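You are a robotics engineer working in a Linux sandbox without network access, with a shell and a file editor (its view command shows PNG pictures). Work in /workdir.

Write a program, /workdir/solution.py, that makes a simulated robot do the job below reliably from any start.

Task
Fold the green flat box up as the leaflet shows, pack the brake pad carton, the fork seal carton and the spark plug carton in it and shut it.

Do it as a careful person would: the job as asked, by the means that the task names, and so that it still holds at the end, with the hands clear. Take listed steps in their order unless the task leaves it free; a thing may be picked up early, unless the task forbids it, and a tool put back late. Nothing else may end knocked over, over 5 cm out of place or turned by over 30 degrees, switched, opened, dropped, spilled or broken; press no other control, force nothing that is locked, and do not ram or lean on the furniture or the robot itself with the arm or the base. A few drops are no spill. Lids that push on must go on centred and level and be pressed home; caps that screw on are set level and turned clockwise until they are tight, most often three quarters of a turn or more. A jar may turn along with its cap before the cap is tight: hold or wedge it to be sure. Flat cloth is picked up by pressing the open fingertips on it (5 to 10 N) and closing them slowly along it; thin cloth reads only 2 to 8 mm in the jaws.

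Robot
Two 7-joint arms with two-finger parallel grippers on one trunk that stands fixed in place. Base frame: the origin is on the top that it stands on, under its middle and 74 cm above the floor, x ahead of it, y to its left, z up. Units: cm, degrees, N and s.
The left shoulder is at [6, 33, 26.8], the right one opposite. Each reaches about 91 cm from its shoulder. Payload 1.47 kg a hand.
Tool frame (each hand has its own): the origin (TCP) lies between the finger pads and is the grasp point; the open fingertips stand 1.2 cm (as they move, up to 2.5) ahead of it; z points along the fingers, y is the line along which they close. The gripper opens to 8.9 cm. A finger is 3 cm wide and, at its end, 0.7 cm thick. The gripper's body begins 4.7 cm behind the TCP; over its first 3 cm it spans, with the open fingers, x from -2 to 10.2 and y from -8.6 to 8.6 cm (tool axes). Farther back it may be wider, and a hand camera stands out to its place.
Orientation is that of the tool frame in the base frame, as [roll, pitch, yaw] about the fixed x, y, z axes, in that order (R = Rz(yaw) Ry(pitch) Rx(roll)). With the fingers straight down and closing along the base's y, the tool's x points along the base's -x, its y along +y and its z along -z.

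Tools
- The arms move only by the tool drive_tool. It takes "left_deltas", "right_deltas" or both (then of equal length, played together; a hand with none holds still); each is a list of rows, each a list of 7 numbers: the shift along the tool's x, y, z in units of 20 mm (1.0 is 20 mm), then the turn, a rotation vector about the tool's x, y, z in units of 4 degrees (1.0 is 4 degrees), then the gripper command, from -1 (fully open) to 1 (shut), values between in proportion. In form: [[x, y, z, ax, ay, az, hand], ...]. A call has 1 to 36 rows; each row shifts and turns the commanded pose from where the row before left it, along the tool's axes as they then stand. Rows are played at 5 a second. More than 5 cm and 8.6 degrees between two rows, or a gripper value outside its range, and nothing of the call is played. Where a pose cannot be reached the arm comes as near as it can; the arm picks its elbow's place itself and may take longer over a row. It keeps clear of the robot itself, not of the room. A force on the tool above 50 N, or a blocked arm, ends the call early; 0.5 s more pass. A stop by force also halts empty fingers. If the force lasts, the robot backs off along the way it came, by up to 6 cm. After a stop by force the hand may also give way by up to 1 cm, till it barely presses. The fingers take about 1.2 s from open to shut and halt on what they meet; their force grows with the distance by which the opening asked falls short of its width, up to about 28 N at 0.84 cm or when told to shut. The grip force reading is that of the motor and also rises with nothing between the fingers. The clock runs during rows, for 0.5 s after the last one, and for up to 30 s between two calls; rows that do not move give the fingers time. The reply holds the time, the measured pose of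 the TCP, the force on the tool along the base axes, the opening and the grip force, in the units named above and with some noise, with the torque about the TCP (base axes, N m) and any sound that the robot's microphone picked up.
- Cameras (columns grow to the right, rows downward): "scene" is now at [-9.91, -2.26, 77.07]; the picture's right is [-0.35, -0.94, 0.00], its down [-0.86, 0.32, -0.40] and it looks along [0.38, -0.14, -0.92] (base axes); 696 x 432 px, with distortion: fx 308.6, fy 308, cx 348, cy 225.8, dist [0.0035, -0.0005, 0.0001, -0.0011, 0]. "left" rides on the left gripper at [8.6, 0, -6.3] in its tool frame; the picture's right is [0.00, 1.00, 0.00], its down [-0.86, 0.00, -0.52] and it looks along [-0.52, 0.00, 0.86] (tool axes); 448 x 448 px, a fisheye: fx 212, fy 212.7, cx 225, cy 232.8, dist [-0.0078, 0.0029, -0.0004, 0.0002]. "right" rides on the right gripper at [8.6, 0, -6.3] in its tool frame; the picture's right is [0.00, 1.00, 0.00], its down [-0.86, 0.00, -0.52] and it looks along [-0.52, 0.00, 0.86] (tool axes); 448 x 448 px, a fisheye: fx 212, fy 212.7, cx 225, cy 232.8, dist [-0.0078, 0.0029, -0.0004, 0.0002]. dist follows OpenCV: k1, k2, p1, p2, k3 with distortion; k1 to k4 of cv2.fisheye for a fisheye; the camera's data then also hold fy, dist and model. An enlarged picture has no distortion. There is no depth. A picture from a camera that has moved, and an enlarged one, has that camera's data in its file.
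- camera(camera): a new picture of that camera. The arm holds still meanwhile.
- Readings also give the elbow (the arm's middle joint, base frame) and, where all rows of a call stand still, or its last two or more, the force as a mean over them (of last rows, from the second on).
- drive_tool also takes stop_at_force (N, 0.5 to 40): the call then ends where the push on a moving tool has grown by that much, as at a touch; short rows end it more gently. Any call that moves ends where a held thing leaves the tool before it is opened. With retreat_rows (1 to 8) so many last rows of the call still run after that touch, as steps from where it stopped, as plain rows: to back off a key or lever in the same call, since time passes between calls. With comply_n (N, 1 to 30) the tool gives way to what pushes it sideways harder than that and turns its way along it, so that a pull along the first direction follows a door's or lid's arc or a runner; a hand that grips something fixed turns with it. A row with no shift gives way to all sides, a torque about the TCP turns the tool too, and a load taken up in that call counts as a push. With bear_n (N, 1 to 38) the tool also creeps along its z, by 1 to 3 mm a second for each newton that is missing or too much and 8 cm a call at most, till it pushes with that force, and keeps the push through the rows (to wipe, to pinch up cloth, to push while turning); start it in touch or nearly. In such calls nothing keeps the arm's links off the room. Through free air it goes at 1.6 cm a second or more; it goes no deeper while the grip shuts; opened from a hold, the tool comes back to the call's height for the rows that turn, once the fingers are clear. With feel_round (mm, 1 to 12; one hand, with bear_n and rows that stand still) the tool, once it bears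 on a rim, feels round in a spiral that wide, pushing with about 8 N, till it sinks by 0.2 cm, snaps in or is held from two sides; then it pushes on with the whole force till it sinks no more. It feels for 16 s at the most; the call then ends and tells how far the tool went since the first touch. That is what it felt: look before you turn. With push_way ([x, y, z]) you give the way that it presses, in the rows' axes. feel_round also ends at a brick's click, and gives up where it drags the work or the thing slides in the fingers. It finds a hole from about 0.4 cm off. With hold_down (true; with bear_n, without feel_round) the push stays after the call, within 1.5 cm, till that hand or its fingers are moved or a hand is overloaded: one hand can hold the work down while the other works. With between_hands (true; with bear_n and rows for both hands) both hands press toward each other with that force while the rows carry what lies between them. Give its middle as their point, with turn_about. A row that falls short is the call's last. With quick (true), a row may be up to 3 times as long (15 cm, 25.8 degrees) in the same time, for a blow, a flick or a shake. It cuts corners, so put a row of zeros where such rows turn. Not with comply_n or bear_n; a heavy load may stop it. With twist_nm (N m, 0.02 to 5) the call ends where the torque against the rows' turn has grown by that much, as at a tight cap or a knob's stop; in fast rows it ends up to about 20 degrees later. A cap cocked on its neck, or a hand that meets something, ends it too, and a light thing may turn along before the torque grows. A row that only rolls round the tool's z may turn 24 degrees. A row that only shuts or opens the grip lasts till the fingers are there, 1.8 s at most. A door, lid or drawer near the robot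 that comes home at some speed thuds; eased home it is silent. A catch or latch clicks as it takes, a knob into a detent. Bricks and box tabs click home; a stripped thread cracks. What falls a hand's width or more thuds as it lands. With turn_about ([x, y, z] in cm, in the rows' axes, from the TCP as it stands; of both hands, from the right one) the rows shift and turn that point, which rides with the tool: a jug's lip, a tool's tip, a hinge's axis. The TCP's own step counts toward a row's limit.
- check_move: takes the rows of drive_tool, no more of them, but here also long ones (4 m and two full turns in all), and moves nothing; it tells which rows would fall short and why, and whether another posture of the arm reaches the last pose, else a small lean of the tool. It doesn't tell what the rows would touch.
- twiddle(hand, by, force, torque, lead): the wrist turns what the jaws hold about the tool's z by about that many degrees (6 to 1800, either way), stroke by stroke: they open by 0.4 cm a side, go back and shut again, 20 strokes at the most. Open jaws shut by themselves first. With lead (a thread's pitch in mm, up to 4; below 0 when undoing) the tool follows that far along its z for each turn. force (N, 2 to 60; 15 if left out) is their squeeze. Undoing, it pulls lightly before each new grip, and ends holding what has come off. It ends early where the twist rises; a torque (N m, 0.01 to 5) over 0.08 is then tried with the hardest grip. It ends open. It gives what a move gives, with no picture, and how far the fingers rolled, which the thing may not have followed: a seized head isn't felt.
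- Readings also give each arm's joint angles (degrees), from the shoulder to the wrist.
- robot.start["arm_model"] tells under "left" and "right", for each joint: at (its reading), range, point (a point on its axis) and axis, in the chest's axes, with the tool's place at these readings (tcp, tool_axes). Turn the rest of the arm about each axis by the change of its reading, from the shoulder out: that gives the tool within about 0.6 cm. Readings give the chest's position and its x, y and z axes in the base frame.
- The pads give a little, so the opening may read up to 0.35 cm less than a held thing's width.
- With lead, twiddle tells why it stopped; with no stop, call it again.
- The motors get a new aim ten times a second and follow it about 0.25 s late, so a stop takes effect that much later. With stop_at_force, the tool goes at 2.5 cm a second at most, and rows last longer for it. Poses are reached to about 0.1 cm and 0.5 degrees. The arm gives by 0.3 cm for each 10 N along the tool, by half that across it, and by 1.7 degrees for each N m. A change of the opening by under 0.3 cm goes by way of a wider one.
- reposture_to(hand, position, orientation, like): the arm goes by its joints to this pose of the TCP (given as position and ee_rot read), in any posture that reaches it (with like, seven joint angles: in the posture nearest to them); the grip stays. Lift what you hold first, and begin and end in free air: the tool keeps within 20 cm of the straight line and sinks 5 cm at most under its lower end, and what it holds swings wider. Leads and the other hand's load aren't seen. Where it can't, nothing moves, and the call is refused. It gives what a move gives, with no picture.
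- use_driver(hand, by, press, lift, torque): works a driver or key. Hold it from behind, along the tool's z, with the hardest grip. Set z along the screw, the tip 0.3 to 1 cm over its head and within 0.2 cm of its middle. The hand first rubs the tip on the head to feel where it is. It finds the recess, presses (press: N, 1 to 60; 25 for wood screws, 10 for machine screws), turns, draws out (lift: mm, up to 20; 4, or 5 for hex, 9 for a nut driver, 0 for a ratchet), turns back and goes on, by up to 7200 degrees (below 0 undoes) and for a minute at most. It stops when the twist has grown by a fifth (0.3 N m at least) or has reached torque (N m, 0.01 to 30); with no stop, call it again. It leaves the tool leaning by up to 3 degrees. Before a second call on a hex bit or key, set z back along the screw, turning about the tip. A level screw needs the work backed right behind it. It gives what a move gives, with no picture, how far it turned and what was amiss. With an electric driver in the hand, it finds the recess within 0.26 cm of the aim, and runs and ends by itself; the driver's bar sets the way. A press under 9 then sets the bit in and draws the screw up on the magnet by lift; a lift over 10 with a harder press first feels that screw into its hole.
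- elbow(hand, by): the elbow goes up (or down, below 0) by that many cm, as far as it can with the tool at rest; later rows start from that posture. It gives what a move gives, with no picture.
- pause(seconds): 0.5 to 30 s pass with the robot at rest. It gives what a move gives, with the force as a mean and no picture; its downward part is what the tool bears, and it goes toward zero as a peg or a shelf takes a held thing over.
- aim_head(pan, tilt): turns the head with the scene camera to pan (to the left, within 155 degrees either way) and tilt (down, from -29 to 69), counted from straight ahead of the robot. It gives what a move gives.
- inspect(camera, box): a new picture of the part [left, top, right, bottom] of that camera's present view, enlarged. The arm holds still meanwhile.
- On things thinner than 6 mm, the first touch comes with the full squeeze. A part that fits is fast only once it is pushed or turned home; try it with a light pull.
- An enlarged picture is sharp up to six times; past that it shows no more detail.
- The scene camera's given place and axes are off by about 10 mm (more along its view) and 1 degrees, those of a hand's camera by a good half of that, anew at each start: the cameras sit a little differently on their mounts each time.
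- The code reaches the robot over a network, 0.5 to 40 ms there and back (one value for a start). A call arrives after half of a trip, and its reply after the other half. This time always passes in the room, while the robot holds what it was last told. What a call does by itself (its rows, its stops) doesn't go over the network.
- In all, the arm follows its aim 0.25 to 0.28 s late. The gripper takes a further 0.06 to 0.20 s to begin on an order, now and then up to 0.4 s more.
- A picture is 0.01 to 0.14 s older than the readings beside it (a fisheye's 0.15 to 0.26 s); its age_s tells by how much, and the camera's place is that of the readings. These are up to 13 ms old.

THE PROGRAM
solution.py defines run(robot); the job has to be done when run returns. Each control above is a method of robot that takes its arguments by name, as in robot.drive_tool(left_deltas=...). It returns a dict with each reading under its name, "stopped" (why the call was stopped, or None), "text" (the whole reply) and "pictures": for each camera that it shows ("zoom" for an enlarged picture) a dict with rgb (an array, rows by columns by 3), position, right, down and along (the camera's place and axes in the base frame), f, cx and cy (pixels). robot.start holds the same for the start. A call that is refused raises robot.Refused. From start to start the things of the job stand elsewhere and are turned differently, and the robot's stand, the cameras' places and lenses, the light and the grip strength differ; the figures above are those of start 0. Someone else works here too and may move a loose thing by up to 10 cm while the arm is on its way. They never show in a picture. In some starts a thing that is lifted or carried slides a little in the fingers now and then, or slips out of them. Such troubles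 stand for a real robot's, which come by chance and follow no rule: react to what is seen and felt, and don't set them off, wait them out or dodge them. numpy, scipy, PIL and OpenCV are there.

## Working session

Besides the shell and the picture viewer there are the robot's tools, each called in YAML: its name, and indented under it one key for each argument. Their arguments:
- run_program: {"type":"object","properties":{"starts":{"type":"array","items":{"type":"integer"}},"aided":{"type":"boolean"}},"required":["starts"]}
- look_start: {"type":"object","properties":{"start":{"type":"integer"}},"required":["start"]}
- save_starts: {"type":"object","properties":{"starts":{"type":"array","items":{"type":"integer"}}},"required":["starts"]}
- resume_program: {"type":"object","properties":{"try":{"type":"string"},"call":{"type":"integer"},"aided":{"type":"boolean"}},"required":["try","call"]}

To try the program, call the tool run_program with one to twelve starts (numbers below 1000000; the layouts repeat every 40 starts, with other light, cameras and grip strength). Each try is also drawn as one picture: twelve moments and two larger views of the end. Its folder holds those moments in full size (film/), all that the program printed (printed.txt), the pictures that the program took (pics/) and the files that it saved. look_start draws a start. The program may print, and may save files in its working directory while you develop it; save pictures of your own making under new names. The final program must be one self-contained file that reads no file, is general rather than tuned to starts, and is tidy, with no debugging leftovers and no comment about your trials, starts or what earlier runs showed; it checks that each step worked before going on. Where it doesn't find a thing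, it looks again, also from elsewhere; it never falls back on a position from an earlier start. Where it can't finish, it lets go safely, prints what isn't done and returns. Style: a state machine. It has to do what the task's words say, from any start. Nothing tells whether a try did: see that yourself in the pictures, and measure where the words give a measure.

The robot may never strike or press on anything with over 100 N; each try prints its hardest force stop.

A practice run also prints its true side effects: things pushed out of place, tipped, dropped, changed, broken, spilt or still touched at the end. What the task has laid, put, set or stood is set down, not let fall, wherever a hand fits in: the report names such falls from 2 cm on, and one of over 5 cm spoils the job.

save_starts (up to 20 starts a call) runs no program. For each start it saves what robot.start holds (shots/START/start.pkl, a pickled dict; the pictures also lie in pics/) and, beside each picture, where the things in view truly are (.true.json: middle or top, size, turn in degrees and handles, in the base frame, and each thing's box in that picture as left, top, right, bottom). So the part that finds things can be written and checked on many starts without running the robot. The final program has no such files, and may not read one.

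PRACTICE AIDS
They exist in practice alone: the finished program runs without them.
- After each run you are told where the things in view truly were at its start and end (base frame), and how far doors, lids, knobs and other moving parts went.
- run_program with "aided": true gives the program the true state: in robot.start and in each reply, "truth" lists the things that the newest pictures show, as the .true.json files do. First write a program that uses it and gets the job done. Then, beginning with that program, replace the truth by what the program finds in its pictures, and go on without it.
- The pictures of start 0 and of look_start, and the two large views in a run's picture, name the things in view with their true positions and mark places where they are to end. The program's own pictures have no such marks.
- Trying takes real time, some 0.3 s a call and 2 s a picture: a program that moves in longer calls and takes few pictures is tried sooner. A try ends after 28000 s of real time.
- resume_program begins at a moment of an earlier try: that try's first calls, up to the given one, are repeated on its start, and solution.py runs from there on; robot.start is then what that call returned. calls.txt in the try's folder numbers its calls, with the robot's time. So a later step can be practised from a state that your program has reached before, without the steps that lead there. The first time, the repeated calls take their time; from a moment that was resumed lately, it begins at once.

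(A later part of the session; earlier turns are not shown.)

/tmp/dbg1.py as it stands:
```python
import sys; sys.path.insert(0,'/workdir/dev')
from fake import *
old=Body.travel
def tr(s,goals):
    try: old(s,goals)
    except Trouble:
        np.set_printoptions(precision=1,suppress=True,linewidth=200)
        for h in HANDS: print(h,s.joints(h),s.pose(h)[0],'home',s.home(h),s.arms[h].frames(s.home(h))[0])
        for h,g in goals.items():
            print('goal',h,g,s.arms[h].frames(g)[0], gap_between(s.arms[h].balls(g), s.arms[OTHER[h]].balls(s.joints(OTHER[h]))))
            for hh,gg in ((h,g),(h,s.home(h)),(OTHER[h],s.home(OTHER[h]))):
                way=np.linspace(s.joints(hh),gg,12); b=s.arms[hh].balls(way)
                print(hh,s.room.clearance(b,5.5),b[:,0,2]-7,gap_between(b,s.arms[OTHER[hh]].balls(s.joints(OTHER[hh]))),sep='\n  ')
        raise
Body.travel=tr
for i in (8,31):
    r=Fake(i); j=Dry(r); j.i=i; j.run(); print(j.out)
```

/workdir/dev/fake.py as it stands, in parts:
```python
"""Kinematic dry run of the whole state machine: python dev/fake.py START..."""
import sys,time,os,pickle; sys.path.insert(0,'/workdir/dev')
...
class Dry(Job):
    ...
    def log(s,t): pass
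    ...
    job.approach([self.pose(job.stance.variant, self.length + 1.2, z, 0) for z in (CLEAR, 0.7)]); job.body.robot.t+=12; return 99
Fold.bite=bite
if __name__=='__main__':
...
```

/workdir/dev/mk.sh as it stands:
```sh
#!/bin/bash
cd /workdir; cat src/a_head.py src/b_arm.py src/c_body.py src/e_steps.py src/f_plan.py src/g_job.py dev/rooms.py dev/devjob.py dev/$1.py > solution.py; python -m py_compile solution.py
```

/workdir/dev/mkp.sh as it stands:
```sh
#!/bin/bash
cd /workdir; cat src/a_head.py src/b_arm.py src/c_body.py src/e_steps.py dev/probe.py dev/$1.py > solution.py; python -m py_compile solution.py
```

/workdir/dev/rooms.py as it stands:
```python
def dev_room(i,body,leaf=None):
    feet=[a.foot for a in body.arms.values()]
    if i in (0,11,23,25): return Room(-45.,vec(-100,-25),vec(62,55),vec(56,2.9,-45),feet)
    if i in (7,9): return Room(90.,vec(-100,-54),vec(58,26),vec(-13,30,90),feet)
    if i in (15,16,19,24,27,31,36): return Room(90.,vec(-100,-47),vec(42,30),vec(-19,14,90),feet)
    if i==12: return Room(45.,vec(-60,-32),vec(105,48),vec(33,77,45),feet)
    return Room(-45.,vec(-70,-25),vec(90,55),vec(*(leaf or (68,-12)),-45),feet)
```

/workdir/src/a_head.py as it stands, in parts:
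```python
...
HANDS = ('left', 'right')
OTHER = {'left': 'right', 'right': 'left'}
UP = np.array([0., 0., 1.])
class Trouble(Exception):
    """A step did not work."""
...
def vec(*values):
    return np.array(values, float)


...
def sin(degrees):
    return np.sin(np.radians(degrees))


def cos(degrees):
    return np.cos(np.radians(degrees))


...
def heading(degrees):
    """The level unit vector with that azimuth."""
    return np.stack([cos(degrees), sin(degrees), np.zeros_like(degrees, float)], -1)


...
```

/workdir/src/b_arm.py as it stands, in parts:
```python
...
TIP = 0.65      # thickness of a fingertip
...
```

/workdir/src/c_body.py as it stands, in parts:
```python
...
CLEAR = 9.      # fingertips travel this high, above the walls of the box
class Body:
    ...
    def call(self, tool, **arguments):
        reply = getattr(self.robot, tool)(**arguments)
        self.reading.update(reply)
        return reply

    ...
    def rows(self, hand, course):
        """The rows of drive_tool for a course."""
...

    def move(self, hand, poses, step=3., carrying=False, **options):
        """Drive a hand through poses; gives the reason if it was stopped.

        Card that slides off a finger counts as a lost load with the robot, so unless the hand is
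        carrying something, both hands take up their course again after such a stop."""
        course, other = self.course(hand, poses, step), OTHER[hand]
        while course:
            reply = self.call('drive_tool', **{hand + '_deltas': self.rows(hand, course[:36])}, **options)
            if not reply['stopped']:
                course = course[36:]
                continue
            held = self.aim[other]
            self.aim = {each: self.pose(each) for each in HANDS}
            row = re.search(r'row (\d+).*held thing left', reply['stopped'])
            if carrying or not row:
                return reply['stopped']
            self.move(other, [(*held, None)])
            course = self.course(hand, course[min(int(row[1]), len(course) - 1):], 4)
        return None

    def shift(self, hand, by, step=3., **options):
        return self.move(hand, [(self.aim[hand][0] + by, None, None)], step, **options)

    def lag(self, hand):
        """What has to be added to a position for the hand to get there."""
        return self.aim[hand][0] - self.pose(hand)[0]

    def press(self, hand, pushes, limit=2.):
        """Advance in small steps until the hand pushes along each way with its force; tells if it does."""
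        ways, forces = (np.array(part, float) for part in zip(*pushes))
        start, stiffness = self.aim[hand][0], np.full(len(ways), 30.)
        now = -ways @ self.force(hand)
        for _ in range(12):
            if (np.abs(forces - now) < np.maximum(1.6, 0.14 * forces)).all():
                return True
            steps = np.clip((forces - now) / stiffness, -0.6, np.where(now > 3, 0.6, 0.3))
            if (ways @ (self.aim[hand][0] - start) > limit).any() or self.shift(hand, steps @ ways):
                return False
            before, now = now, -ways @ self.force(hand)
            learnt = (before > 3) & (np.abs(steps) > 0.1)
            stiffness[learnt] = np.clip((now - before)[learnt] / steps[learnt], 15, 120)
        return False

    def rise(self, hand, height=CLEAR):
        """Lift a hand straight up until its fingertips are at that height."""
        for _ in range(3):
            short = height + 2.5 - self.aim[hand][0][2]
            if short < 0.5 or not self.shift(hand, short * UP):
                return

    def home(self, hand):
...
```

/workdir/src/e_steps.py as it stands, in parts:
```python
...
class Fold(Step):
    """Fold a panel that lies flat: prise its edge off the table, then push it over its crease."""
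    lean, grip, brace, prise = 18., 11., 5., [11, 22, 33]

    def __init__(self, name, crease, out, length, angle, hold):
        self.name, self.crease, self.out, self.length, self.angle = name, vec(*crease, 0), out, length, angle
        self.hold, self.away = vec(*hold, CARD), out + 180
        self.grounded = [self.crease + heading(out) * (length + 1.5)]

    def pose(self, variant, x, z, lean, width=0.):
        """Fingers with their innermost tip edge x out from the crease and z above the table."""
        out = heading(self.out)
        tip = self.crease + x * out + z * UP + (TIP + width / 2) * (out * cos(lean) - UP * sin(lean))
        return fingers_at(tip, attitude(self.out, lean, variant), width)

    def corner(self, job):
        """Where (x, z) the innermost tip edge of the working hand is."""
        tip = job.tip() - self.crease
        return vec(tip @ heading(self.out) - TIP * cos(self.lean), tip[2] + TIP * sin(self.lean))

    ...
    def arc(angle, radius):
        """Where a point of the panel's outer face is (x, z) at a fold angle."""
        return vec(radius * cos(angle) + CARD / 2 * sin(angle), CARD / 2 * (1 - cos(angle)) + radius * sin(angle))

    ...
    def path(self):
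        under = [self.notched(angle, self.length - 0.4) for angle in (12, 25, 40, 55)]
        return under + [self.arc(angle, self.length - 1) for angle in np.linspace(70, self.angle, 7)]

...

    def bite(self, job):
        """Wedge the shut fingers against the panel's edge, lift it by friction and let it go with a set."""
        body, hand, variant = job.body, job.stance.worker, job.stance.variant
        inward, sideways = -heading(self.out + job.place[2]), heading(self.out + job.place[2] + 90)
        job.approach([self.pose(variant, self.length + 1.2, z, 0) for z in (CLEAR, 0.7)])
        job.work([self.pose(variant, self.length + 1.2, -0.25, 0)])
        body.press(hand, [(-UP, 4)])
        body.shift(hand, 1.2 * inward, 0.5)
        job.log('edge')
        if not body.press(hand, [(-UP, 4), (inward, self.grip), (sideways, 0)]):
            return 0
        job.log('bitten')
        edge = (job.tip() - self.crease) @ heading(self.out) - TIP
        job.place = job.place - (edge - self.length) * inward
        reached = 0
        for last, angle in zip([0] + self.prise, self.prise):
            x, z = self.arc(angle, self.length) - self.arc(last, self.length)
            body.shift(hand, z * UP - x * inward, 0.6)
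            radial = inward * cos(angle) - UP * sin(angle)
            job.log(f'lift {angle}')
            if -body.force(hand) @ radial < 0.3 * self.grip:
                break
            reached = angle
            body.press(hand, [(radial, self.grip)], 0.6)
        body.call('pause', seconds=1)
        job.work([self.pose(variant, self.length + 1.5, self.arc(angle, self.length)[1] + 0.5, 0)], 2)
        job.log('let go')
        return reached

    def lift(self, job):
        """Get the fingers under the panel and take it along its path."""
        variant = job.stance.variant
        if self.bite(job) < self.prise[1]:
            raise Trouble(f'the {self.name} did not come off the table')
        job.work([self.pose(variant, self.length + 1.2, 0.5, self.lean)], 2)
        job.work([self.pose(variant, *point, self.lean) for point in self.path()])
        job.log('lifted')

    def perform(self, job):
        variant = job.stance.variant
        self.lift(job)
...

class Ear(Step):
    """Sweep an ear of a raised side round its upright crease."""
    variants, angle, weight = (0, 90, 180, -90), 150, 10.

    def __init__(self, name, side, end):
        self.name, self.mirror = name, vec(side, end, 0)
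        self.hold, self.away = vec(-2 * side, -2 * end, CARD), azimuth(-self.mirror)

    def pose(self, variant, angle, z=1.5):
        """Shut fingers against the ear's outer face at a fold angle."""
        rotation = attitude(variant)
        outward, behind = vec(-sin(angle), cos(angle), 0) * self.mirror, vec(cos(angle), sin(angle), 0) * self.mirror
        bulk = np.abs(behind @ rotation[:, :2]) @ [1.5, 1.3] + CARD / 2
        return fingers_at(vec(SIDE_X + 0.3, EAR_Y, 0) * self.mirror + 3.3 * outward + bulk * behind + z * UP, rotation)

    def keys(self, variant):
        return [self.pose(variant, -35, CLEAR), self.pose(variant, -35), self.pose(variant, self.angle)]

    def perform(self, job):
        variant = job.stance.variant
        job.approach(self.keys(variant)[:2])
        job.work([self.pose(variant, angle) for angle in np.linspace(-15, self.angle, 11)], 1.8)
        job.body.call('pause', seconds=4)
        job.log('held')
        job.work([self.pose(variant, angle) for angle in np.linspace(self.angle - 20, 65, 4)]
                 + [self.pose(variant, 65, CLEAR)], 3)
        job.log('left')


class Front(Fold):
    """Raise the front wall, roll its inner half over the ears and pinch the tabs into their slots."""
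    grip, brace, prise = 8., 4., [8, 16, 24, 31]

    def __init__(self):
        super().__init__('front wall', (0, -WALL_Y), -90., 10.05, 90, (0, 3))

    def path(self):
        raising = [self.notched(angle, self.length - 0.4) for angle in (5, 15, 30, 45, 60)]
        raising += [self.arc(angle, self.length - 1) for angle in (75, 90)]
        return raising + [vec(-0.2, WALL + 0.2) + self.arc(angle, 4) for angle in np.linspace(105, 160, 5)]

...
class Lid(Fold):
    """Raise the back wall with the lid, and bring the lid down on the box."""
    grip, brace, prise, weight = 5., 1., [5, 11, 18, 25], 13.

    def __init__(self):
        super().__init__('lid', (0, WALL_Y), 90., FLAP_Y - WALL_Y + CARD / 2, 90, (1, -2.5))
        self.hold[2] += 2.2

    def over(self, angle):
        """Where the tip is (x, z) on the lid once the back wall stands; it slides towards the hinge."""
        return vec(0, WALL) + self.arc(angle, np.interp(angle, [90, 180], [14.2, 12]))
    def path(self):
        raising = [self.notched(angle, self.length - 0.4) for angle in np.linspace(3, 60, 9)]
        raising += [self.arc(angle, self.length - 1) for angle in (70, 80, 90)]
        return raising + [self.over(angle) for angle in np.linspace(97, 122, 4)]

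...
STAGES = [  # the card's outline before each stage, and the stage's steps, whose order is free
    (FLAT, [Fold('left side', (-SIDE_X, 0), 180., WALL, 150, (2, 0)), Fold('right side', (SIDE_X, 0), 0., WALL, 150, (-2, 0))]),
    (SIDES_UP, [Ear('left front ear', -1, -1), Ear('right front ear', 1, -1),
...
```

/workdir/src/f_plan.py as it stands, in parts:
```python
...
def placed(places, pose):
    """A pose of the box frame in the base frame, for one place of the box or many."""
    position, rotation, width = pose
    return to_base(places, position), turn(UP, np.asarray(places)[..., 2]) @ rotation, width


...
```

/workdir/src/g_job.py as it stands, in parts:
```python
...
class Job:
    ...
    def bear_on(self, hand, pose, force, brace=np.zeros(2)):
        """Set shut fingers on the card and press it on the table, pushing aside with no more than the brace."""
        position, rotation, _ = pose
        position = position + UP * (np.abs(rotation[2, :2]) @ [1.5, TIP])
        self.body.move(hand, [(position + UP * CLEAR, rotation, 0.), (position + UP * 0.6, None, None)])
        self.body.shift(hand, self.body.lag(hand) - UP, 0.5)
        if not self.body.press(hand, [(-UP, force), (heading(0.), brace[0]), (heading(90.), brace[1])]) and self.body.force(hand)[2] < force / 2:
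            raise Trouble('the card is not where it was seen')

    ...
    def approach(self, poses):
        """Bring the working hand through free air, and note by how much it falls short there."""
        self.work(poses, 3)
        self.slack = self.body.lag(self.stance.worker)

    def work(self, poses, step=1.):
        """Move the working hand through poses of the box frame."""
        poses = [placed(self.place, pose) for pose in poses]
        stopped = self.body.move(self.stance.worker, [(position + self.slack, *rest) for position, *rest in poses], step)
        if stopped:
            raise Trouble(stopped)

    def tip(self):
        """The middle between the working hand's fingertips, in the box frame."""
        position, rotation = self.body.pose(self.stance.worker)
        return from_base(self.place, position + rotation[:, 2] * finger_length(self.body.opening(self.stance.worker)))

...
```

run_program:
  starts: [0,40,25,65]
  aided: true

```text
start 0: the program ran to its end; ended at 101 s after 78 calls; force stops 0; side effects: none; picture: runs/043_start0/film.png
truly, at the start (base frame, cm): green flat box middle [25.7, -28.0, 0.2], turned -58.0 degrees; brake pad carton middle [20.3, -5.2, 1.1], turned -177.0 degrees; green flat box inside top [25.8, -27.9, 0.3], turned -58.0 degrees; fork seal carton middle [21.6, 7.3, 1.0], turned 25.0 degrees; spark plug carton middle [7.7, -10.0, 1.2], turned -66.0 degrees; box leaflet middle [56.0, 2.9, 13.3], turned -45.0 degrees; green flat box left lid wing middle [37.5, -7.4, 0.2], turned to 0.0 degrees (shut 90.0, open 0.0); green flat box lid middle [43.1, -17.0, 0.2], turned to 0.0 degrees (shut 90.0, open 0.0); green flat box left back ear middle [28.1, -12.2, 0.2], turned to 0.0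 degrees (shut 90.0, open 0.0); green flat box lid flap middle [51.2, -11.8, 0.2], turned to 0.0 degrees (shut 90.0, open 0.0); green flat box back wall middle [34.6, -22.3, 0.2], turned to -0.0 degrees (shut 90.0, open 0.0); green flat box right side middle [32.1, -38.2, 0.2], turned to 0.0 degrees (shut 90.0, open 0.0); green flat box right back ear middle [41.0, -32.5, 0.2], turned to 0.0 degrees (shut 90.0, open 0.0); green flat box right lid wing middle [49.3, -26.1, 0.2], turned to 0.0 degrees (shut 90.0, open 0.0); green flat box left side middle [19.2, -17.8, 0.2], turned to 0.0 degrees (shut 90.0, open 0.0); green flat box right front ear middle [23.0, -43.9, 0.2], turned to -0.0 degrees (shut 90.0, open 0.0)
truly, at the end (base frame, cm): green flat box middle [25.7, -28.2, 0.2], turned -58.0 degrees; brake pad carton middle [20.3, -5.2, 1.1], turned -177.0 degrees; green flat box inside top [25.8, -28.1, 0.3], turned -58.0 degrees; fork seal carton middle [21.6, 7.3, 1.0], turned 25.0 degrees; spark plug carton middle [7.7, -10.0, 1.2], turned -66.0 degrees; green flat box right lid wing middle [49.3, -26.4, 0.4], turned to 7.0 degrees (shut 90.0, open 0.0); green flat box lid middle [43.2, -17.2, 0.2], turned to 0.0 degrees (shut 90.0, open 0.0); green flat box left lid wing middle [37.6, -7.7, 0.4], turned to 7.6 degrees (shut 90.0, open 0.0); green flat box lid flap middle [51.3, -12.2, 0.2], turned to 0.1 degrees (shut 90.0, open 0.0); green flat box back wall middle [34.7, -22.6, 0.2], turned to -0.1 degrees (shut 90.0, open 0.0); green flat box right back ear middle [41.0, -32.8, 0.6], turned to 0.0 degrees (shut 90.0, open 0.0); green flat box left back ear middle [28.2, -12.4, 0.5], turned to 0.0 degrees (shut 90.0, open 0.0); box leaflet middle [56.0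, 2.9, 13.3], turned -45.0 degrees; green flat box right side middle [32.1, -38.4, 0.6], turned to 9.7 degrees (shut 90.0, open 0.0); green flat box left side middle [19.3, -17.9, 0.5], turned to 8.0 degrees (shut 90.0, open 0.0); green flat box front wall middle [16.7, -33.8, 0.2], turned to 0.0 degrees (shut 90.0, open 0.0)
truly, parts that move: green flat box left lid wing turns from 90 (shut) to 0 (open) degrees: 0 at the start, 0 to 26.6 on the way, 7.6 at the end; green flat box lid turns from 90 (shut) to 0 (open) degrees: 0 at the start, 0 to 0.1 on the way, 0 at the end; green flat box left back ear turns from 90 (shut) to 0 (open) degrees: 0 at the start, 0 to 0 on the way, 0 at the end; green flat box lid flap turns from 90 (shut) to 0 (open) degrees: 0 at the start, 0 to 0.1 on the way, 0.1 at the end; green flat box back wall turns from 90 (shut) to 0 (open) degrees: -0 at the start, -0.1 to 0.1 on the way, -0.1 at the end; green flat box right side turns from 90 (shut) to 0 (open) degrees: 0 at the start, 0 to 31 on the way, 9.7 at the end; green flat box right back ear turns from 90 (shut) to 0 (open) degrees: 0 at the start, 0 to 0 on the way, 0 at the end; green flat box right lid wing turns from 90 (shut) to 0 (open) degrees: 0 at the start, 0 to 7 on the way, 7 at the end
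method a
LS left hold z-parts [-0.   -0.37 -0.93]
  edge   t22 x-0.00 z-0.02 F[6. 1. 4.] H[-4.  0. 13.] [ 25.7 -28. ] 0.0
  beared t26 x-0.67 z2.23 F[10. -0.  1.] H[-4. -2. 13.] [ 25.8 -28.1] 27.6
    head pan, tilt: [-20.4, 66.4] [-0.01 -0.13  0.38] [ 0.1  -0.22 -0.01]
  let go t27 x0.17 z2.57 F[-0.  0.  0.] H[-6.  0. 14.] [ 25.8 -28.1] 8.0
RS right hold z-parts [-0.    0.37 -0.93]
  edge   t48 x-0.10 z0.00 F[ 6. -3.  4.] H[-5. -0. 15.] [ 25.8 -28.3] -0.0
  beared t52 x-0.90 z2.55 F[ 9. -1.  2.] H[-6.  1. 15.] [ 25.8 -28.2] 31.0
    head pan, tilt: [-20.4, 66.4] [-0.18  0.07 -0.21] [-0.26  0.27 -0.3 ]
  let go t53 x0.13 z2.38 F[-1. -1.  0.] H[-5. -0. 14.] [ 25.8 -28.2] 9.7
LLW left hold z-parts [-0.   -0.37 -0.93]
  edge   t72 x0.06 z-0.01 F[7. 1. 3.] H[-4.  1. 13.] [ 25.8 -28.1] 0.0
  beared t76 x-0.60 z1.81 F[11. -1.  0.] H[-5.  1. 14.] [ 25.8 -28.1] 26.6
    head pan, tilt: [-20.4, 66.4] [ 0.05 -0.25  0.48] [ 0.16 -0.32  0.1 ]
  let go t77 x0.10 z2.27 F[ 0. -0. -0.] H[-7.  1. 13.] [ 25.8 -28.1] 7.6
RLW right hold z-parts [ 0.71 -0.   -0.71]
  edge   t93 x-0.17 z0.00 F[8. 2. 2.] H[-4. -1. 13.] [ 25.8 -28.3] 0.1
  beared t97 x-2.03 z1.99 F[-0.  0. -0.] H[-6.  0. 14.] [ 25.7 -28.2] 7.0
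    head pan, tilt: [-20.4, 66.4] [ 0.47 -0.77  0.01] [-0.34  0.39 -0.2 ]
  let go t98 x-0.41 z1.97 F[ 0. -0. -0.] H[-6. -1. 13.] [ 25.7 -28.2] 7.0

start 40: the program crashed; ended at 74 s after 65 calls; force stops 1, the hardest at 50 N; side effects: order box lid is still touched; picture: runs/043_start40/film.png
truly, at the start (base frame, cm): green flat box middle [25.7, -28.0, 0.2], turned -58.0 degrees; brake pad carton middle [20.3, -5.2, 1.1], turned -177.0 degrees; green flat box inside top [25.8, -27.9, 0.3], turned -58.0 degrees; fork seal carton middle [21.6, 7.3, 1.0], turned 25.0 degrees; spark plug carton middle [7.7, -10.0, 1.2], turned -66.0 degrees; green flat box right side middle [32.1, -38.2, 0.2], turned to 0.0 degrees (shut 90.0, open 0.0); green flat box right front ear middle [23.0, -43.9, 0.2], turned to -0.0 degrees (shut 90.0, open 0.0); box leaflet middle [56.0, 2.9, 13.3], turned -45.0 degrees; green flat box left lid wing middle [37.5, -7.4, 0.2], turned to 0.0 degrees (shut 90.0, open 0.0); green flat box right back ear middle [41.0, -32.5, 0.2], turned to 0.0 degrees (shut 90.0, open 0.0); green flat box front wall middle [16.7, -33.6, 0.2], turned to -0.0 degrees (shut 90.0, open 0.0); green flat box left back ear middle [28.1, -12.2, 0.2], turned to 0.0 degrees (shut 90.0, open 0.0); green flat box lid middle [43.1, -17.0, 0.2], turned to 0.0 degrees (shut 90.0, open 0.0); green flat box wall top middle [14.4, -35.1, 0.2], turned to -0.0 degrees (shut 90.0, open 0.0); green flat box lid flap middle [51.2, -11.8, 0.2], turned to 0.0 degrees (shut 90.0, open 0.0); green flat box inner wall middle [12.1, -36.5, 0.2], turned to 0.0 degrees (shut 90.0, open 0.0)
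truly, at the end (base frame, cm): green flat box middle [25.6, -28.0, 0.2], turned -58.0 degrees; brake pad carton middle [20.3, -5.2, 1.1], turned -177.0 degrees; green flat box inside top [25.7, -27.9, 0.3], turned -58.0 degrees; fork seal carton middle [21.6, 7.3, 1.0], turned 25.0 degrees; spark plug carton middle [7.7, -10.0, 1.2], turned -66.0 degrees; green flat box lid middle [43.1, -17.0, 0.2], turned to 0.0 degrees (shut 90.0, open 0.0); green flat box left lid wing middle [37.5, -7.5, 0.2], turned to 0.0 degrees (shut 90.0, open 0.0); green flat box right lid wing middle [49.2, -26.2, 0.2], turned to 0.0 degrees (shut 90.0, open 0.0); green flat box lid flap middle [51.2, -11.9, 0.2], turned to 0.0 degrees (shut 90.0, open 0.0); green flat box back wall middle [34.6, -22.3, 0.2], turned to -0.0 degrees (shut 90.0, open 0.0); green flat box left back ear middle [28.1, -12.2, 0.4], turned to 0.0 degrees (shut 90.0, open 0.0); green flat box right back ear middle [40.9, -32.6, 0.6], turned to 0.1 degrees (shut 90.0, open 0.0); box leaflet middle [56.0, 2.9, 13.3], turned -45.0 degrees; green flat box left side middle [19.2, -17.7, 0.4], turned to 5.4 degrees (shut 90.0, open 0.0); green flat box right side middle [32.0, -38.1, 0.6], turned to 11.1 degrees (shut 90.0, open 0.0); green flat box front wall middle [16.6, -33.6, 0.2], turned to 0.0 degrees (shut 90.0, open 0.0)
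truly, parts that move: green flat box right side turns from 90 (shut) to 0 (open) degrees: 0 at the start, 0 to 34 on the way, 11.1 at the end; green flat box right front ear turns from 90 (shut) to 0 (open) degrees: -0 at the start, -0 to 0.1 on the way, 0.1 at the end; green flat box left lid wing turns from 90 (shut) to 0 (open) degrees: 0 at the start, 0 to 0 on the way, 0 at the end; green flat box right back ear turns from 90 (shut) to 0 (open) degrees: 0 at the start, 0 to 0.1 on the way, 0.1 at the end; green flat box front wall turns from 90 (shut) to 0 (open) degrees: -0 at the start, -0 to 0.1 on the way, 0 at the end; green flat box left back ear turns from 90 (shut) to 0 (open) degrees: 0 at the start, 0 to 0 on the way, 0 at the end; green flat box lid turns from 90 (shut) to 0 (open) degrees: 0 at the start, 0 to 0 on the way, 0 at the end; green flat box wall top turns from 90 (shut) to 0 (open) degrees: -0 at the start, -0 to -0 on the way, -0 at the end
method b
LS left hold z-parts [-0.   -0.37 -0.93]
  edge   t25 x-0.11 z0.00 F[10.  1.  2.] H[-5. -1. 14.] [ 25.7 -27.9] 0.0
  7      t26 x-0.11 z0.36 F[ 9. -1. -1.] H[-5. -1. 12.] [ 25.7 -27.9] 4.5
  13     t26 x-0.23 z0.81 F[11.  0. -1.] H[-6. -1. 13.] [ 25.7 -27.9] 9.9
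  20     t27 x-0.36 z1.40 F[10. -1. -2.] H[-6.  0. 12.] [ 25.7 -27.9] 17.2
  26     t29 x-1.46 z2.49 F[-1. -0.  0.] H[-5. -0. 14.] [ 25.7 -28. ] 5.4
  33     t30 x-2.07 z2.89 F[-0.  0.  0.] H[-4. -1. 12.] [ 25.7 -28. ] 5.4
  let go t31 x0.48 z2.96 F[ 0. -0. -0.] H[-5.  1. 14.] [ 25.7 -28. ] 5.4
RS right hold z-parts [-0.    0.37 -0.93]
  edge   t53 x-0.07 z0.01 F[10. -0.  2.] H[-4. -2. 13.] [ 25.6 -28.1] 0.0
  7      t54 x-0.21 z0.47 F[11. -0. -1.] H[-6.  0. 14.] [ 25.6 -28.1] 6.0
  13     t55 x-0.24 z1.03 F[11.  1. -1.] H[-7. -1. 15.] [ 25.6 -28. ] 12.7
  20     t56 x-0.38 z1.46 F[11. -1.  0.] H[-6. -0. 14.] [ 25.6 -28. ] 18.2
  26     t56 x-0.64 z2.16 F[10.  1. -1.] H[-6. -1. 14.] [ 25.6 -28. ] 26.9
  33     t57 x-0.96 z2.69 F[9. 2. 1.] H[-6.  0. 14.] [ 25.6 -28. ] 34.0
  let go t58 x1.05 z2.47 F[-0. -1.  0.] H[-5. -0. 13.] [ 25.6 -28. ] 11.1
LLW left hold z-parts [-0.   -0.37 -0.93]
   STOP row 1 (left hand): the force on the tool passed its limit at 50 N (the rea
Traceback (most recent call last):
  File "solution.py", line 1278, in run
    print(n,st.worker,'hold z-parts',st.hold[2]); j.slack=np.zeros(3); (bite_a,bite_b)[m](step,j)
                                                                       ~~~~~~~~~~~~~~~~~~^^^^^^^^
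  File "solution.py", line 1256, in bite_b
    body,hand,variant,inward,sideways=start_bite(self,job)
                                      ~~~~~~~~~~^^^^^^^^^^
  File "solution.py", line 1243, in start_bite
    job.work([self.pose(variant, self.length + 1.2, -0.25, 0)])
    ~~~~~~~~^^^^^^^^^^^^^^^^^^^^^^^^^^^^^^^^^^^^^^^^^^^^^^^^^^^
  File "solution.py", line 1036, in work
    raise Trouble(stopped)
<run_path>.Trouble: stopped in row 1 (left hand): the force on the tool passed its limit at 50 N (the readings are from after the stop); the commanded pose is now the measured one

start 25: the program ran to its end; ended at 104 s after 83 calls; force stops 0; side effects: none; picture: runs/043_start25/film.png
truly, at the start (base frame, cm): green flat box middle [29.5, -30.9, 0.2], turned -70.0 degrees; brake pad carton middle [11.2, 1.2, 1.1], turned -57.0 degrees; green flat box inside top [29.7, -30.8, 0.3], turned -70.0 degrees; fork seal carton middle [22.4, 0.8, 1.0], turned -43.0 degrees; spark plug carton middle [22.4, -13.6, 1.2], turned -141.0 degrees; green flat box right side middle [33.6, -42.2, 0.2], turned to 0.0 degrees (shut 90.0, open 0.0); box leaflet middle [55.1, 2.7, 13.3], turned -45.0 degrees; green flat box right back ear middle [43.5, -38.6, 0.2], turned to 0.0 degrees (shut 90.0, open 0.0); green flat box right front ear middle [23.5, -45.8, 0.2], turned to -0.0 degrees (shut 90.0, open 0.0); green flat box left lid wing middle [45.4, -13.3, 0.2], turned to 0.0 degrees (shut 90.0, open 0.0); green flat box right lid wing middle [53.0, -34.1, 0.2], turned to 0.0 degrees (shut 90.0, open 0.0); green flat box left back ear middle [35.3, -15.9, 0.2], turned to 0.0 degrees (shut 90.0, open 0.0); green flat box back wall middle [39.5, -27.3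, 0.2], turned to -0.0 degrees (shut 90.0, open 0.0); green flat box front wall middle [19.6, -34.5, 0.2], turned to -0.0 degrees (shut 90.0, open 0.0); green flat box wall top middle [17.0, -35.4, 0.2], turned to -0.0 degrees (shut 90.0, open 0.0); green flat box left side middle [25.4, -19.5, 0.2], turned to 0.0 degrees (shut 90.0, open 0.0)
truly, at the end (base frame, cm): green flat box middle [29.4, -30.9, 0.2], turned -70.0 degrees; brake pad carton middle [11.2, 1.2, 1.1], turned -57.0 degrees; green flat box inside top [29.6, -30.9, 0.3], turned -70.0 degrees; fork seal carton middle [22.4, 0.8, 1.0], turned -43.0 degrees; spark plug carton middle [22.0, -13.1, 1.2], turned -142.0 degrees; green flat box lid flap middle [57.9, -20.8, 0.2], turned to 0.0 degrees (shut 90.0, open 0.0); green flat box lid middle [48.9, -24.0, 0.2], turned to -0.0 degrees (shut 90.0, open 0.0); green flat box front wall middle [19.5, -34.5, 0.2], turned to 0.0 degrees (shut 90.0, open 0.0); green flat box wall top middle [16.9, -35.4, 0.2], turned to -0.0 degrees (shut 90.0, open 0.0); green flat box left side middle [25.4, -19.6, 0.5], turned to 8.6 degrees (shut 90.0, open 0.0); green flat box left lid wing middle [45.5, -13.5, 0.4], turned to 6.4 degrees (shut 90.0, open 0.0); green flat box right lid wing middle [52.9, -34.3, 0.2], turned to 0.1 degrees (shut 90.0, open 0.0); green flat box right side middle [33.5, -42.3, 0.5], turned to 7.5 degrees (shut 90.0, open 0.0); green flat box back wall middle [39.4, -27.4, 0.2], turned to 0.0 degrees (shut 90.0, open 0.0); green flat box left front ear middle [15.3, -23.2, 0.5], turned to -0.0 degrees (shut 90.0, open 0.0); green flat box inner wall middle [14.4, -36.3, 0.2], turned to -0.0 degrees (shut 90.0, open 0.0)
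truly, parts that move: green flat box right side turns from 90 (shut) to 0 (open) degrees: 0 at the start, 0 to 7.5 on the way, 7.5 at the end; green flat box right back ear turns from 90 (shut) to 0 (open) degrees: 0 at the start, 0 to 0.1 on the way, 0.1 at the end; green flat box right front ear turns from 90 (shut) to 0 (open) degrees: -0 at the start, -0 to -0 on the way, 0 at the end; green flat box left lid wing turns from 90 (shut) to 0 (open) degrees: 0 at the start, 0 to 25.1 on the way, 6.4 at the end; green flat box right lid wing turns from 90 (shut) to 0 (open) degrees: 0 at the start, 0 to 0.1 on the way, 0.1 at the end; green flat box left back ear turns from 90 (shut) to 0 (open) degrees: 0 at the start, 0 to 0 on the way, 0 at the end; green flat box back wall turns from 90 (shut) to 0 (open) degrees: -0 at the start, -0 to 0.1 on the way, 0 at the end; green flat box front wall turns from 90 (shut) to 0 (open) degrees: -0 at the start, -0 to -0 on the way, 0 at the end
method a
LS left hold z-parts [-0.    0.37 -0.93]
  edge   t22 x-0.07 z-0.01 F[ 8. -0.  3.] H[-3.  1. 15.] [ 29.5 -30.9] 0.0
  beared t26 x-0.79 z2.31 F[11.  0.  1.] H[-5.  1. 15.] [ 29.6 -30.9] 29.1
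    head pan, tilt: [-32.6, 66.7] [ 0.07 -0.21  0.37] [ 0.11 -0.28  0.05]
  let go t27 x0.02 z2.70 F[-1.  0. -0.] H[-5.  1. 15.] [ 29.6 -30.9] 8.6
RS right hold z-parts [-0.   -0.37 -0.93]
  edge   t46 x-0.07 z-0.02 F[ 8. -3.  4.] H[-4. -0. 15.] [ 29.6 -31.2] 0.0
  beared t50 x-2.03 z2.35 F[0. 0. 0.] H[-6.  0. 14.] [ 29.6 -31.2] 7.5
    head pan, tilt: [-32.6, 66.7] [ 0.31 -0.84  0.02] [-0.14  0.31 -0.25]
  let go t51 x-0.52 z2.36 F[-1. -0.  0.] H[-6.  1. 13.] [ 29.6 -31.2] 7.5
LLW left hold z-parts [ 0.71 -0.   -0.71]
  edge   t70 x-0.19 z-0.01 F[8. 1. 4.] H[-3. -2. 14.] [ 29.6 -31.1] 0.0
  beared t74 x-0.70 z1.73 F[10. -0. -1.] H[-6. -1. 13.] [ 29.6 -31.2] 25.1
    head pan, tilt: [-32.6, 66.7] [-0.03 -0.28  0.48] [ 0.02 -0.33  0.02]
  let go t75 x0.04 z2.20 F[ 1. -0. -0.] H[-6. -1. 13.] [ 29.6 -31.2] 6.3
L right hold z-parts [ 0.71 -0.   -0.71]
  edge   t97 x0.13 z0.29 F[3. 1. 4.] H[-0.  1. 12.] [ 29.5 -31.2] -0.0
  beared t101 x-4.93 z8.49 F[0. 0. 0.] H[-0. -0. 13.] [ 29.5 -31.2] -0.0
    head pan, tilt: [-32.6, 66.7] [ 2.77  1.05 -0.02] [-0.24 -0.07 -0.38]
  let go t102 x-3.46 z8.52 F[ 0. -0. -1.] H[-0. -0. 12.] [ 29.5 -31.2] -0.0

start 65: the program ran to its end; ended at 135 s after 124 calls; force stops 1, the hardest at 50 N; side effects: none; picture: runs/043_start65/film.png
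truly, at the start (base frame, cm): green flat box middle [29.5, -30.9, 0.2], turned -70.0 degrees; brake pad carton middle [11.2, 1.2, 1.1], turned -57.0 degrees; green flat box inside top [29.7, -30.8, 0.3], turned -70.0 degrees; fork seal carton middle [22.4, 0.8, 1.0], turned -43.0 degrees; spark plug carton middle [22.4, -13.6, 1.2], turned -141.0 degrees; box leaflet middle [55.1, 2.7, 13.3], turned -45.0 degrees; green flat box left lid wing middle [45.4, -13.3, 0.2], turned to 0.0 degrees (shut 90.0, open 0.0); green flat box left back ear middle [35.3, -15.9, 0.2], turned to 0.0 degrees (shut 90.0, open 0.0); green flat box lid flap middle [57.9, -20.6, 0.2], turned to 0.0 degrees (shut 90.0, open 0.0); green flat box right side middle [33.6, -42.2, 0.2], turned to 0.0 degrees (shut 90.0, open 0.0); green flat box right back ear middle [43.5, -38.6, 0.2], turned to 0.0 degrees (shut 90.0, open 0.0); green flat box lid middle [48.9, -23.8, 0.2], turned to 0.0 degrees (shut 90.0, open 0.0); green flat box right front ear middle [23.5, -45.8, 0.2], turned to -0.0 degrees (shut 90.0, open 0.0); green flat box right lid wing middle [53.0, -34.1, 0.2], turned to 0.0 degrees (shut 90.0, open 0.0); green flat box back wall middle [39.5, -27.3, 0.2], turned to -0.0 degrees (shut 90.0, open 0.0); green flat box left side middle [25.4, -19.5, 0.2], turned to 0.0 degrees (shut 90.0, open 0.0)
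truly, at the end (base frame, cm): green flat box middle [29.6, -31.0, 0.2], turned -70.0 degrees; brake pad carton middle [11.2, 1.2, 1.1], turned -57.0 degrees; green flat box inside top [29.7, -31.0, 0.3], turned -70.0 degrees; fork seal carton middle [22.4, 0.8, 1.0], turned -43.0 degrees; spark plug carton middle [22.2, -13.2, 1.3], turned -143.0 degrees; green flat box lid flap middle [58.0, -20.7, 0.2], turned to 0.0 degrees (shut 90.0, open 0.0); green flat box lid middle [49.0, -24.0, 0.2], turned to -0.0 degrees (shut 90.0, open 0.0); green flat box front wall middle [19.6, -34.6, 0.2], turned to 0.0 degrees (shut 90.0, open 0.0); green flat box wall top middle [17.0, -35.5, 0.2], turned to -0.0 degrees (shut 90.0, open 0.0); green flat box left side middle [25.5, -19.7, 0.2], turned to 0.1 degrees (shut 90.0, open 0.0); green flat box right lid wing middle [53.0, -34.3, 0.2], turned to 0.5 degrees (shut 90.0, open 0.0); green flat box left lid wing middle [45.5, -13.5, 0.2], turned to 0.0 degrees (shut 90.0, open 0.0); green flat box right side middle [33.7, -42.3, 0.7], turned to 12.2 degrees (shut 90.0, open 0.0); green flat box back wall middle [39.5, -27.4, 0.2], turned to -0.0 degrees (shut 90.0, open 0.0); green flat box inner wall middle [14.5, -36.5, 0.2], turned to -0.0 degrees (shut 90.0, open 0.0); green flat box left front ear middle [15.4, -23.3, 0.2], turned to 0.0 degrees (shut 90.0, open 0.0)
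truly, parts that move: green flat box left lid wing turns from 90 (shut) to 0 (open) degrees: 0 at the start, 0 to 8.1 on the way, 0 at the end; green flat box left back ear turns from 90 (shut) to 0 (open) degrees: 0 at the start, 0 to 0.1 on the way, 0.1 at the end; green flat box lid flap turns from 90 (shut) to 0 (open) degrees: 0 at the start, 0 to 0.1 on the way, 0 at the end; green flat box right side turns from 90 (shut) to 0 (open) degrees: 0 at the start, 0 to 35.5 on the way, 12.2 at the end; green flat box right back ear turns from 90 (shut) to 0 (open) degrees: 0 at the start, 0 to 0.1 on the way, 0.1 at the end; green flat box lid turns from 90 (shut) to 0 (open) degrees: 0 at the start, 0 to 0.1 on the way, -0 at the end; green flat box right front ear turns from 90 (shut) to 0 (open) degrees: -0 at the start, -0 to -0 on the way, 0 at the end; green flat box right lid wing turns from 90 (shut) to 0 (open) degrees: 0 at the start, 0 to 0.5 on the way, 0.5 at the end
method b
LS left hold z-parts [-0.    0.37 -0.93]
  edge   t29 x-0.11 z-0.01 F[12.  0.  4.] H[-4.  1. 16.] [ 29.5 -30.8] -0.0
  7      t30 x-0.09 z0.28 F[ 9. -0. -0.] H[-5. -1. 14.] [ 29.5 -30.8] 3.3
  13     t30 x-0.18 z0.85 F[ 8. -0. -2.] H[-5. -0. 13.] [ 29.5 -30.8] 10.4
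   STOP row 2 (right hand): the force on the tool passed its limit at 50 N (the re
  20     t32 x-0.37 z1.38 F[-2. -0.  1.] H[-1.  1.  2.] [ 29.6 -30.9] 0.1
  26     t33 x-0.69 z1.73 F[ 1. -0.  0.] H[0. 0. 2.] [ 29.6 -30.9] 0.1
  33     t34 x-1.28 z2.19 F[ 1.  0. -0.] H[0. 0. 2.] [ 29.6 -30.9] 0.1
  let go t34 x1.29 z2.27 F[-1. -1. -1.] H[1. 0. 3.] [ 29.6 -30.9] 0.1
RS right hold z-parts [-0.    0.37 -0.93]
  edge   t57 x-0.29 z-0.01 F[10. -3.  3.] H[-6.  0. 15.] [ 29.7 -31.2] 0.1
  7      t57 x-0.33 z0.48 F[10.  1. -0.] H[-6.  1. 15.] [ 29.7 -31.2] 5.9
  13     t58 x-0.44 z0.99 F[12. -1. -1.] H[-5.  1. 16.] [ 29.7 -31.2] 12.4
  20     t59 x-0.55 z1.58 F[10. -2.  0.] H[-6.  1. 16.] [ 29.7 -31.1] 19.7
  26     t60 x-0.76 z2.09 F[11. -1.  0.] H[-7.  1. 15.] [ 29.7 -31.1] 26.3
  33     t60 x-1.17 z2.72 F[12. -3.  2.] H[-7.  1. 16.] [ 29.7 -31.1] 35.5
  let go t61 x0.98 z2.44 F[ 1. -0.  0.] H[-8.  2. 16.] [ 29.7 -31.1] 12.2
LLW left hold z-parts [ 0.71 -0.   -0.71]
  edge   t84 x-0.06 z0.01 F[11.  1.  4.] H[-3.  0. 13.] [ 29.7 -31.1] 0.0
  7      t85 x-0.07 z0.17 F[ 8. -1. -0.] H[-3. -0. 14.] [ 29.7 -31.1] 2.7
  13     t85 x-0.15 z0.55 F[ 8. -1. -1.] H[-4. -0. 14.] [ 29.7 -31.1] 8.1
  20     t86 x-0.99 z1.48 F[-0.  0.  0.] H[-5. -1. 13.] [ 29.7 -31.2] 0.0
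  26     t87 x-1.48 z1.97 F[-0.  0.  0.] H[-4. -1. 13.] [ 29.7 -31.2] 0.0
  33     t88 x-2.00 z2.41 F[-0. -0.  0.] H[-5. -1. 14.] [ 29.7 -31.2] 0.0
  let go t89 x0.45 z2.50 F[ 0.  0. -0.] H[-5. -1. 14.] [ 29.7 -31.2] 0.0
L right hold z-parts [ 0.71 -0.   -0.71]
  edge   t125 x-1.50 z0.29 F[-1.  0.  6.] H[-1.  1. 11.] [ 29.6 -31.2] -0.0
  5      t126 x-1.86 z1.84 F[-0. -0. -1.] H[-1.  0. 12.] [ 29.6 -31.2] -0.0
  10     t128 x-2.28 z3.66 F[0. 0. 1.] H[-1.  0. 11.] [ 29.6 -31.2] -0.0
  15     t129 x-2.98 z5.34 F[-0. -0.  1.] H[-1.  0. 11.] [ 29.6 -31.2] -0.0
  20     t130 x-3.65 z7.02 F[-0.  0. -0.] H[-1.  1. 12.] [ 29.6 -31.2] -0.0
  25     t132 x-4.57 z8.63 F[1. 0. 0.] H[-1.  1. 11.] [ 29.6 -31.2] -0.0
  let go t132 x-2.13 z8.64 F[-0. -0.  1.] H[-1.  0. 11.] [ 29.6 -31.2] -0.0
```

```bash
cd /workdir; export OMP_NUM_THREADS=1 OPENBLAS_NUM_THREADS=1; python - <<'EOF'
p='src/c_body.py'; s=open(p).read()
a=s.index('    def move(self'); b=s.index('    def lag(self')
s=s[:a]+'''    def move(self, hand, poses, step=3., carrying=False, **options):
        """Drive a hand through poses.

        Card that slides off a finger counts as a lost load with the robot, so unless the hand is
        carrying something, both hands take up their course again after such a stop."""
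        course, other = self.course(hand, poses, step), OTHER[hand]
        while course:
            reply = self.call('drive_tool', **{hand + '_deltas': self.rows(hand, course[:36])}, **options)
            if not reply['stopped']:
                course = course[36:]
                continue
            held = self.aim[other]
            self.aim = {each: self.pose(each) for each in HANDS}
            row = re.search(r'row (\\d+).*held thing left', reply['stopped'])
            if carrying or options or not row:
                raise Trouble(reply['stopped'])
            self.move(other, [(*held, None)])
            course = self.course(hand, course[min(int(row[1]), len(course) - 1):], 4)

    def shift(self, hand, by, step=3., **options):
        self.move(hand, [(self.aim[hand][0] + by, None, None)], step, **options)

'''+s[b:]
s=s.replace('''            if (ways @ (self.aim[hand][0] - start) > limit).any() or self.shift(hand, steps @ ways):
                return False
''','''            if (ways @ (self.aim[hand][0] - start) > limit).any():
                return False
            self.shift(hand, steps @ ways, 0.35)
''')
s=s.replace("np.maximum(1.6, 0.14 * forces)","np.maximum(1.8, 0.15 * forces)").replace("for _ in range(12):","for _ in range(10):")
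s=s.replace('''        for _ in range(3):
            short = height + 2.5 - self.aim[hand][0][2]
            if short < 0.5 or not self.shift(hand, short * UP):
                return
''','''        short = height + 2.5 - self.aim[hand][0][2]
        if short > 0.5:
            self.shift(hand, short * UP)
''')
open(p,'w').write(s)

p='src/e_steps.py'; s=open(p).read()
s=s.replace("lean, grip, brace, prise = 18., 11., 5., [11, 22, 33]","lean, grip, brace, prise = 18., 12., 5., 30.")
s=s.replace("grip, brace, prise = 8., 4., [8, 16, 24, 31]","grip, brace, prise = 8., 4., 30.").replace("5., 1., [5, 11, 18, 25], 13.","6., 1., 24., 13.")
a=s.index('    def bite(self'); b=s.index('class Ear(Step)')
s=s[:a]+'''    def bite(self, job):
        """Wedge the shut fingers against the panel's edge, lift it by friction and let it go with a set."""
        body, hand, variant = job.body, job.stance.worker, job.stance.variant
        inward = -heading(self.out + job.place[2])
        job.approach([self.pose(variant, self.length + 1.2, 0.6, 0)])
        job.work([self.pose(variant, self.length + 1.2, -0.2, 0)], 0.3)
        body.press(hand, [(-UP, 3)])
        body.shift(hand, 1.2 * inward, 0.4)
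        if body.press(hand, [(-UP, 3), (inward, 0.65 * self.grip)], 1.6):
            job.log('edge')
            edge = (job.tip() - self.crease) @ heading(self.out) - TIP
            job.place = job.place - np.clip(edge - self.length, -0.8, 0.8) * inward
            position, rotation = body.aim[hand]
            angles = np.r_[0, 0, np.linspace(0, self.prise, 12), [self.prise] * 4]
            body.move(hand, [(position + z * UP + (self.length - x) * inward, None, None)
                             for x, z in (self.arc(angle, self.length) for angle in angles)],
                      bear_n=self.grip, push_way=(inward @ rotation).tolist())
            job.log('prised')
        body.shift(hand, -(self.length + 2.5 - self.corner(job)[0]) * inward)
        job.log('let go')

    def resisted(self, job, angle):
        """Whether the panel pushes back on the fingers, as it does when they hold it at that angle."""
        job.body.call('pause', seconds=0.5)
        force = np.array(job.body.reading[job.stance.worker + '_mean force'])
        job.log(f'felt {angle}')
        return force @ (heading(self.out + job.place[2]) * sin(angle) - UP * cos(angle)) > 7 / self.length

    def lift(self, job):
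        """Get the fingers under the panel and take it along its path."""
        variant, path = job.stance.variant, self.path()
        job.work([self.pose(variant, self.length + 1.2, CLEAR, 0)], 3)
        for _ in range(3):
            self.bite(job)
            job.approach([self.pose(variant, self.length + 1.2, 0.8, 12)])
            job.work([self.pose(variant, x, 0.22, 12) for x in (self.length + 1, self.length - 0.3)], 0.45)
            job.work([self.pose(variant, *point, self.lean) for point in path[:self.probe]], 0.7)
            if self.resisted(job, 55):
                job.work([self.pose(variant, *point, self.lean) for point in path[self.probe:]])
                job.log('lifted')
                return
            job.work([self.pose(variant, self.length + 1.2, path[self.probe - 1][1], 0)], 2)
        raise Trouble(f'the {self.name} did not come off the table')

    def perform(self, job):
        variant = job.stance.variant
        self.lift(job)
        x, z = np.clip(self.path()[-1] - self.corner(job), -0.5, 0.5)
        job.body.shift(job.stance.worker, x * heading(self.out + job.place[2]) + z * UP, 0.3)
        job.body.call('pause', seconds=6)
        if not self.resisted(job, self.angle):
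            raise Trouble(f'the {self.name} got away from the fingers')
        back = [self.arc(angle, self.length - 0.5) for angle in np.linspace(self.angle - 15, 75, 5)]
        job.work([self.pose(variant, *point, self.lean) for point in back + [vec(2.5, CLEAR)]], 2)
        job.log('left')


'''+s[b:]
s=s.replace("lean, grip, brace, prise = 18., 12., 5., 30.","lean, grip, brace, prise, probe = 18., 12., 5., 30., 4")
s=s.replace("for angle in (12, 25, 40, 55)]","for angle in (17, 28, 40, 55)]")
s=s.replace("for angle in (5, 15, 30, 45, 60)]","for angle in (10, 22, 38, 55)]").replace("for angle in (75, 90)]","for angle in (72, 90)]")
s=s.replace("for angle in np.linspace(3, 60, 9)]","for angle in np.linspace(7, 55, 7)]").replace("grip, brace, prise, weight = 6., 1., 24., 13.","grip, brace, prise, weight, probe = 6., 1., 24., 13., 7")
s=s.replace("WALL, 150,","WALL, 147,")
open(p,'w').write(s)

p='src/g_job.py'; s=open(p).read()
s=s.replace('''        poses = [placed(self.place, pose) for pose in poses]
        stopped = self.body.move(self.stance.worker, [(position + self.slack, *rest) for position, *rest in poses], step)
        if stopped:
            raise Trouble(stopped)
''','''        poses = [placed(self.place, pose) for pose in poses]
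        self.body.move(self.stance.worker, [(position + self.slack, *rest) for position, *rest in poses], step)
''')
s=s.replace("self.body.shift(hand, self.body.lag(hand) - UP, 0.5)","self.body.shift(hand, self.body.lag(hand) - 1.1 * UP, 0.3)")
open(p,'w').write(s)
s=open('dev/fake.py').read()
s=s.replace("Fold.bite=bite","Fold.bite=bite; Fold.resisted=lambda *a:True").replace("for z in (CLEAR, 0.7)])","for z in (0.7,)])")
open('dev/fake.py','w').write(s)
EOF
rm -f /tmp/chart*.pkl; sed -i 's/for i in (8,31):/for i in map(int,sys.argv[1:]):/' /tmp/dbg1.py; python /tmp/dbg1.py 11 | grep -v "^not done"
```

```text
left [  15.   -35.     0.   125.     0.    90.  -137.3] [34.3 25.4 36.9] home [  15.   -35.     0.   125.     0.    90.  -137.3] [34.3 25.4 36.9]
right [ -15.   -35.     0.   125.     0.    90.  -156.3] [ 34.3 -40.6  36.9] home [ -15.   -35.     0.   125.     0.    90.  -156.3] [ 34.3 -40.6  36.9]
goal right [117.8 -38.8  -0.1 161.6  -5.1  76.6 167.8] [ -0.5 -16.4  15.1] 30.795013057716204
right
  [14.3 14.3 14.3 14.3 14.3 14.3 11.6  7.1  1.3 -3.  -2.6  1.9]
  [29.  26.9 24.8 22.7 20.7 18.6 16.6 14.7 12.8 10.9  9.   7.3]
  [46.  43.7 37.1 31.7 27.9 25.8 22.5 21.6 23.4 26.2 27.7 30.8]
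right
  [14.3 14.3 14.3 14.3 14.3 14.3 14.3 14.3 14.3 14.3 14.3 14.3]
  [29. 29. 29. 29. 29. 29. 29. 29. 29. 29. 29. 29.]
  [46. 46. 46. 46. 46. 46. 46. 46. 46. 46. 46. 46.]
left
  [7.2 7.2 7.2 7.2 7.2 7.2 7.2 7.2 7.2 7.2 7.2 7.2]
  [29. 29. 29. 29. 29. 29. 29. 29. 29. 29. 29. 29.]
  [46. 46. 46. 46. 46. 46. 46. 46. 46. 46. 46. 46.]
clear_way: the arms find no free way
start 11 [ 32. -32. -69.] chart 56s:
```

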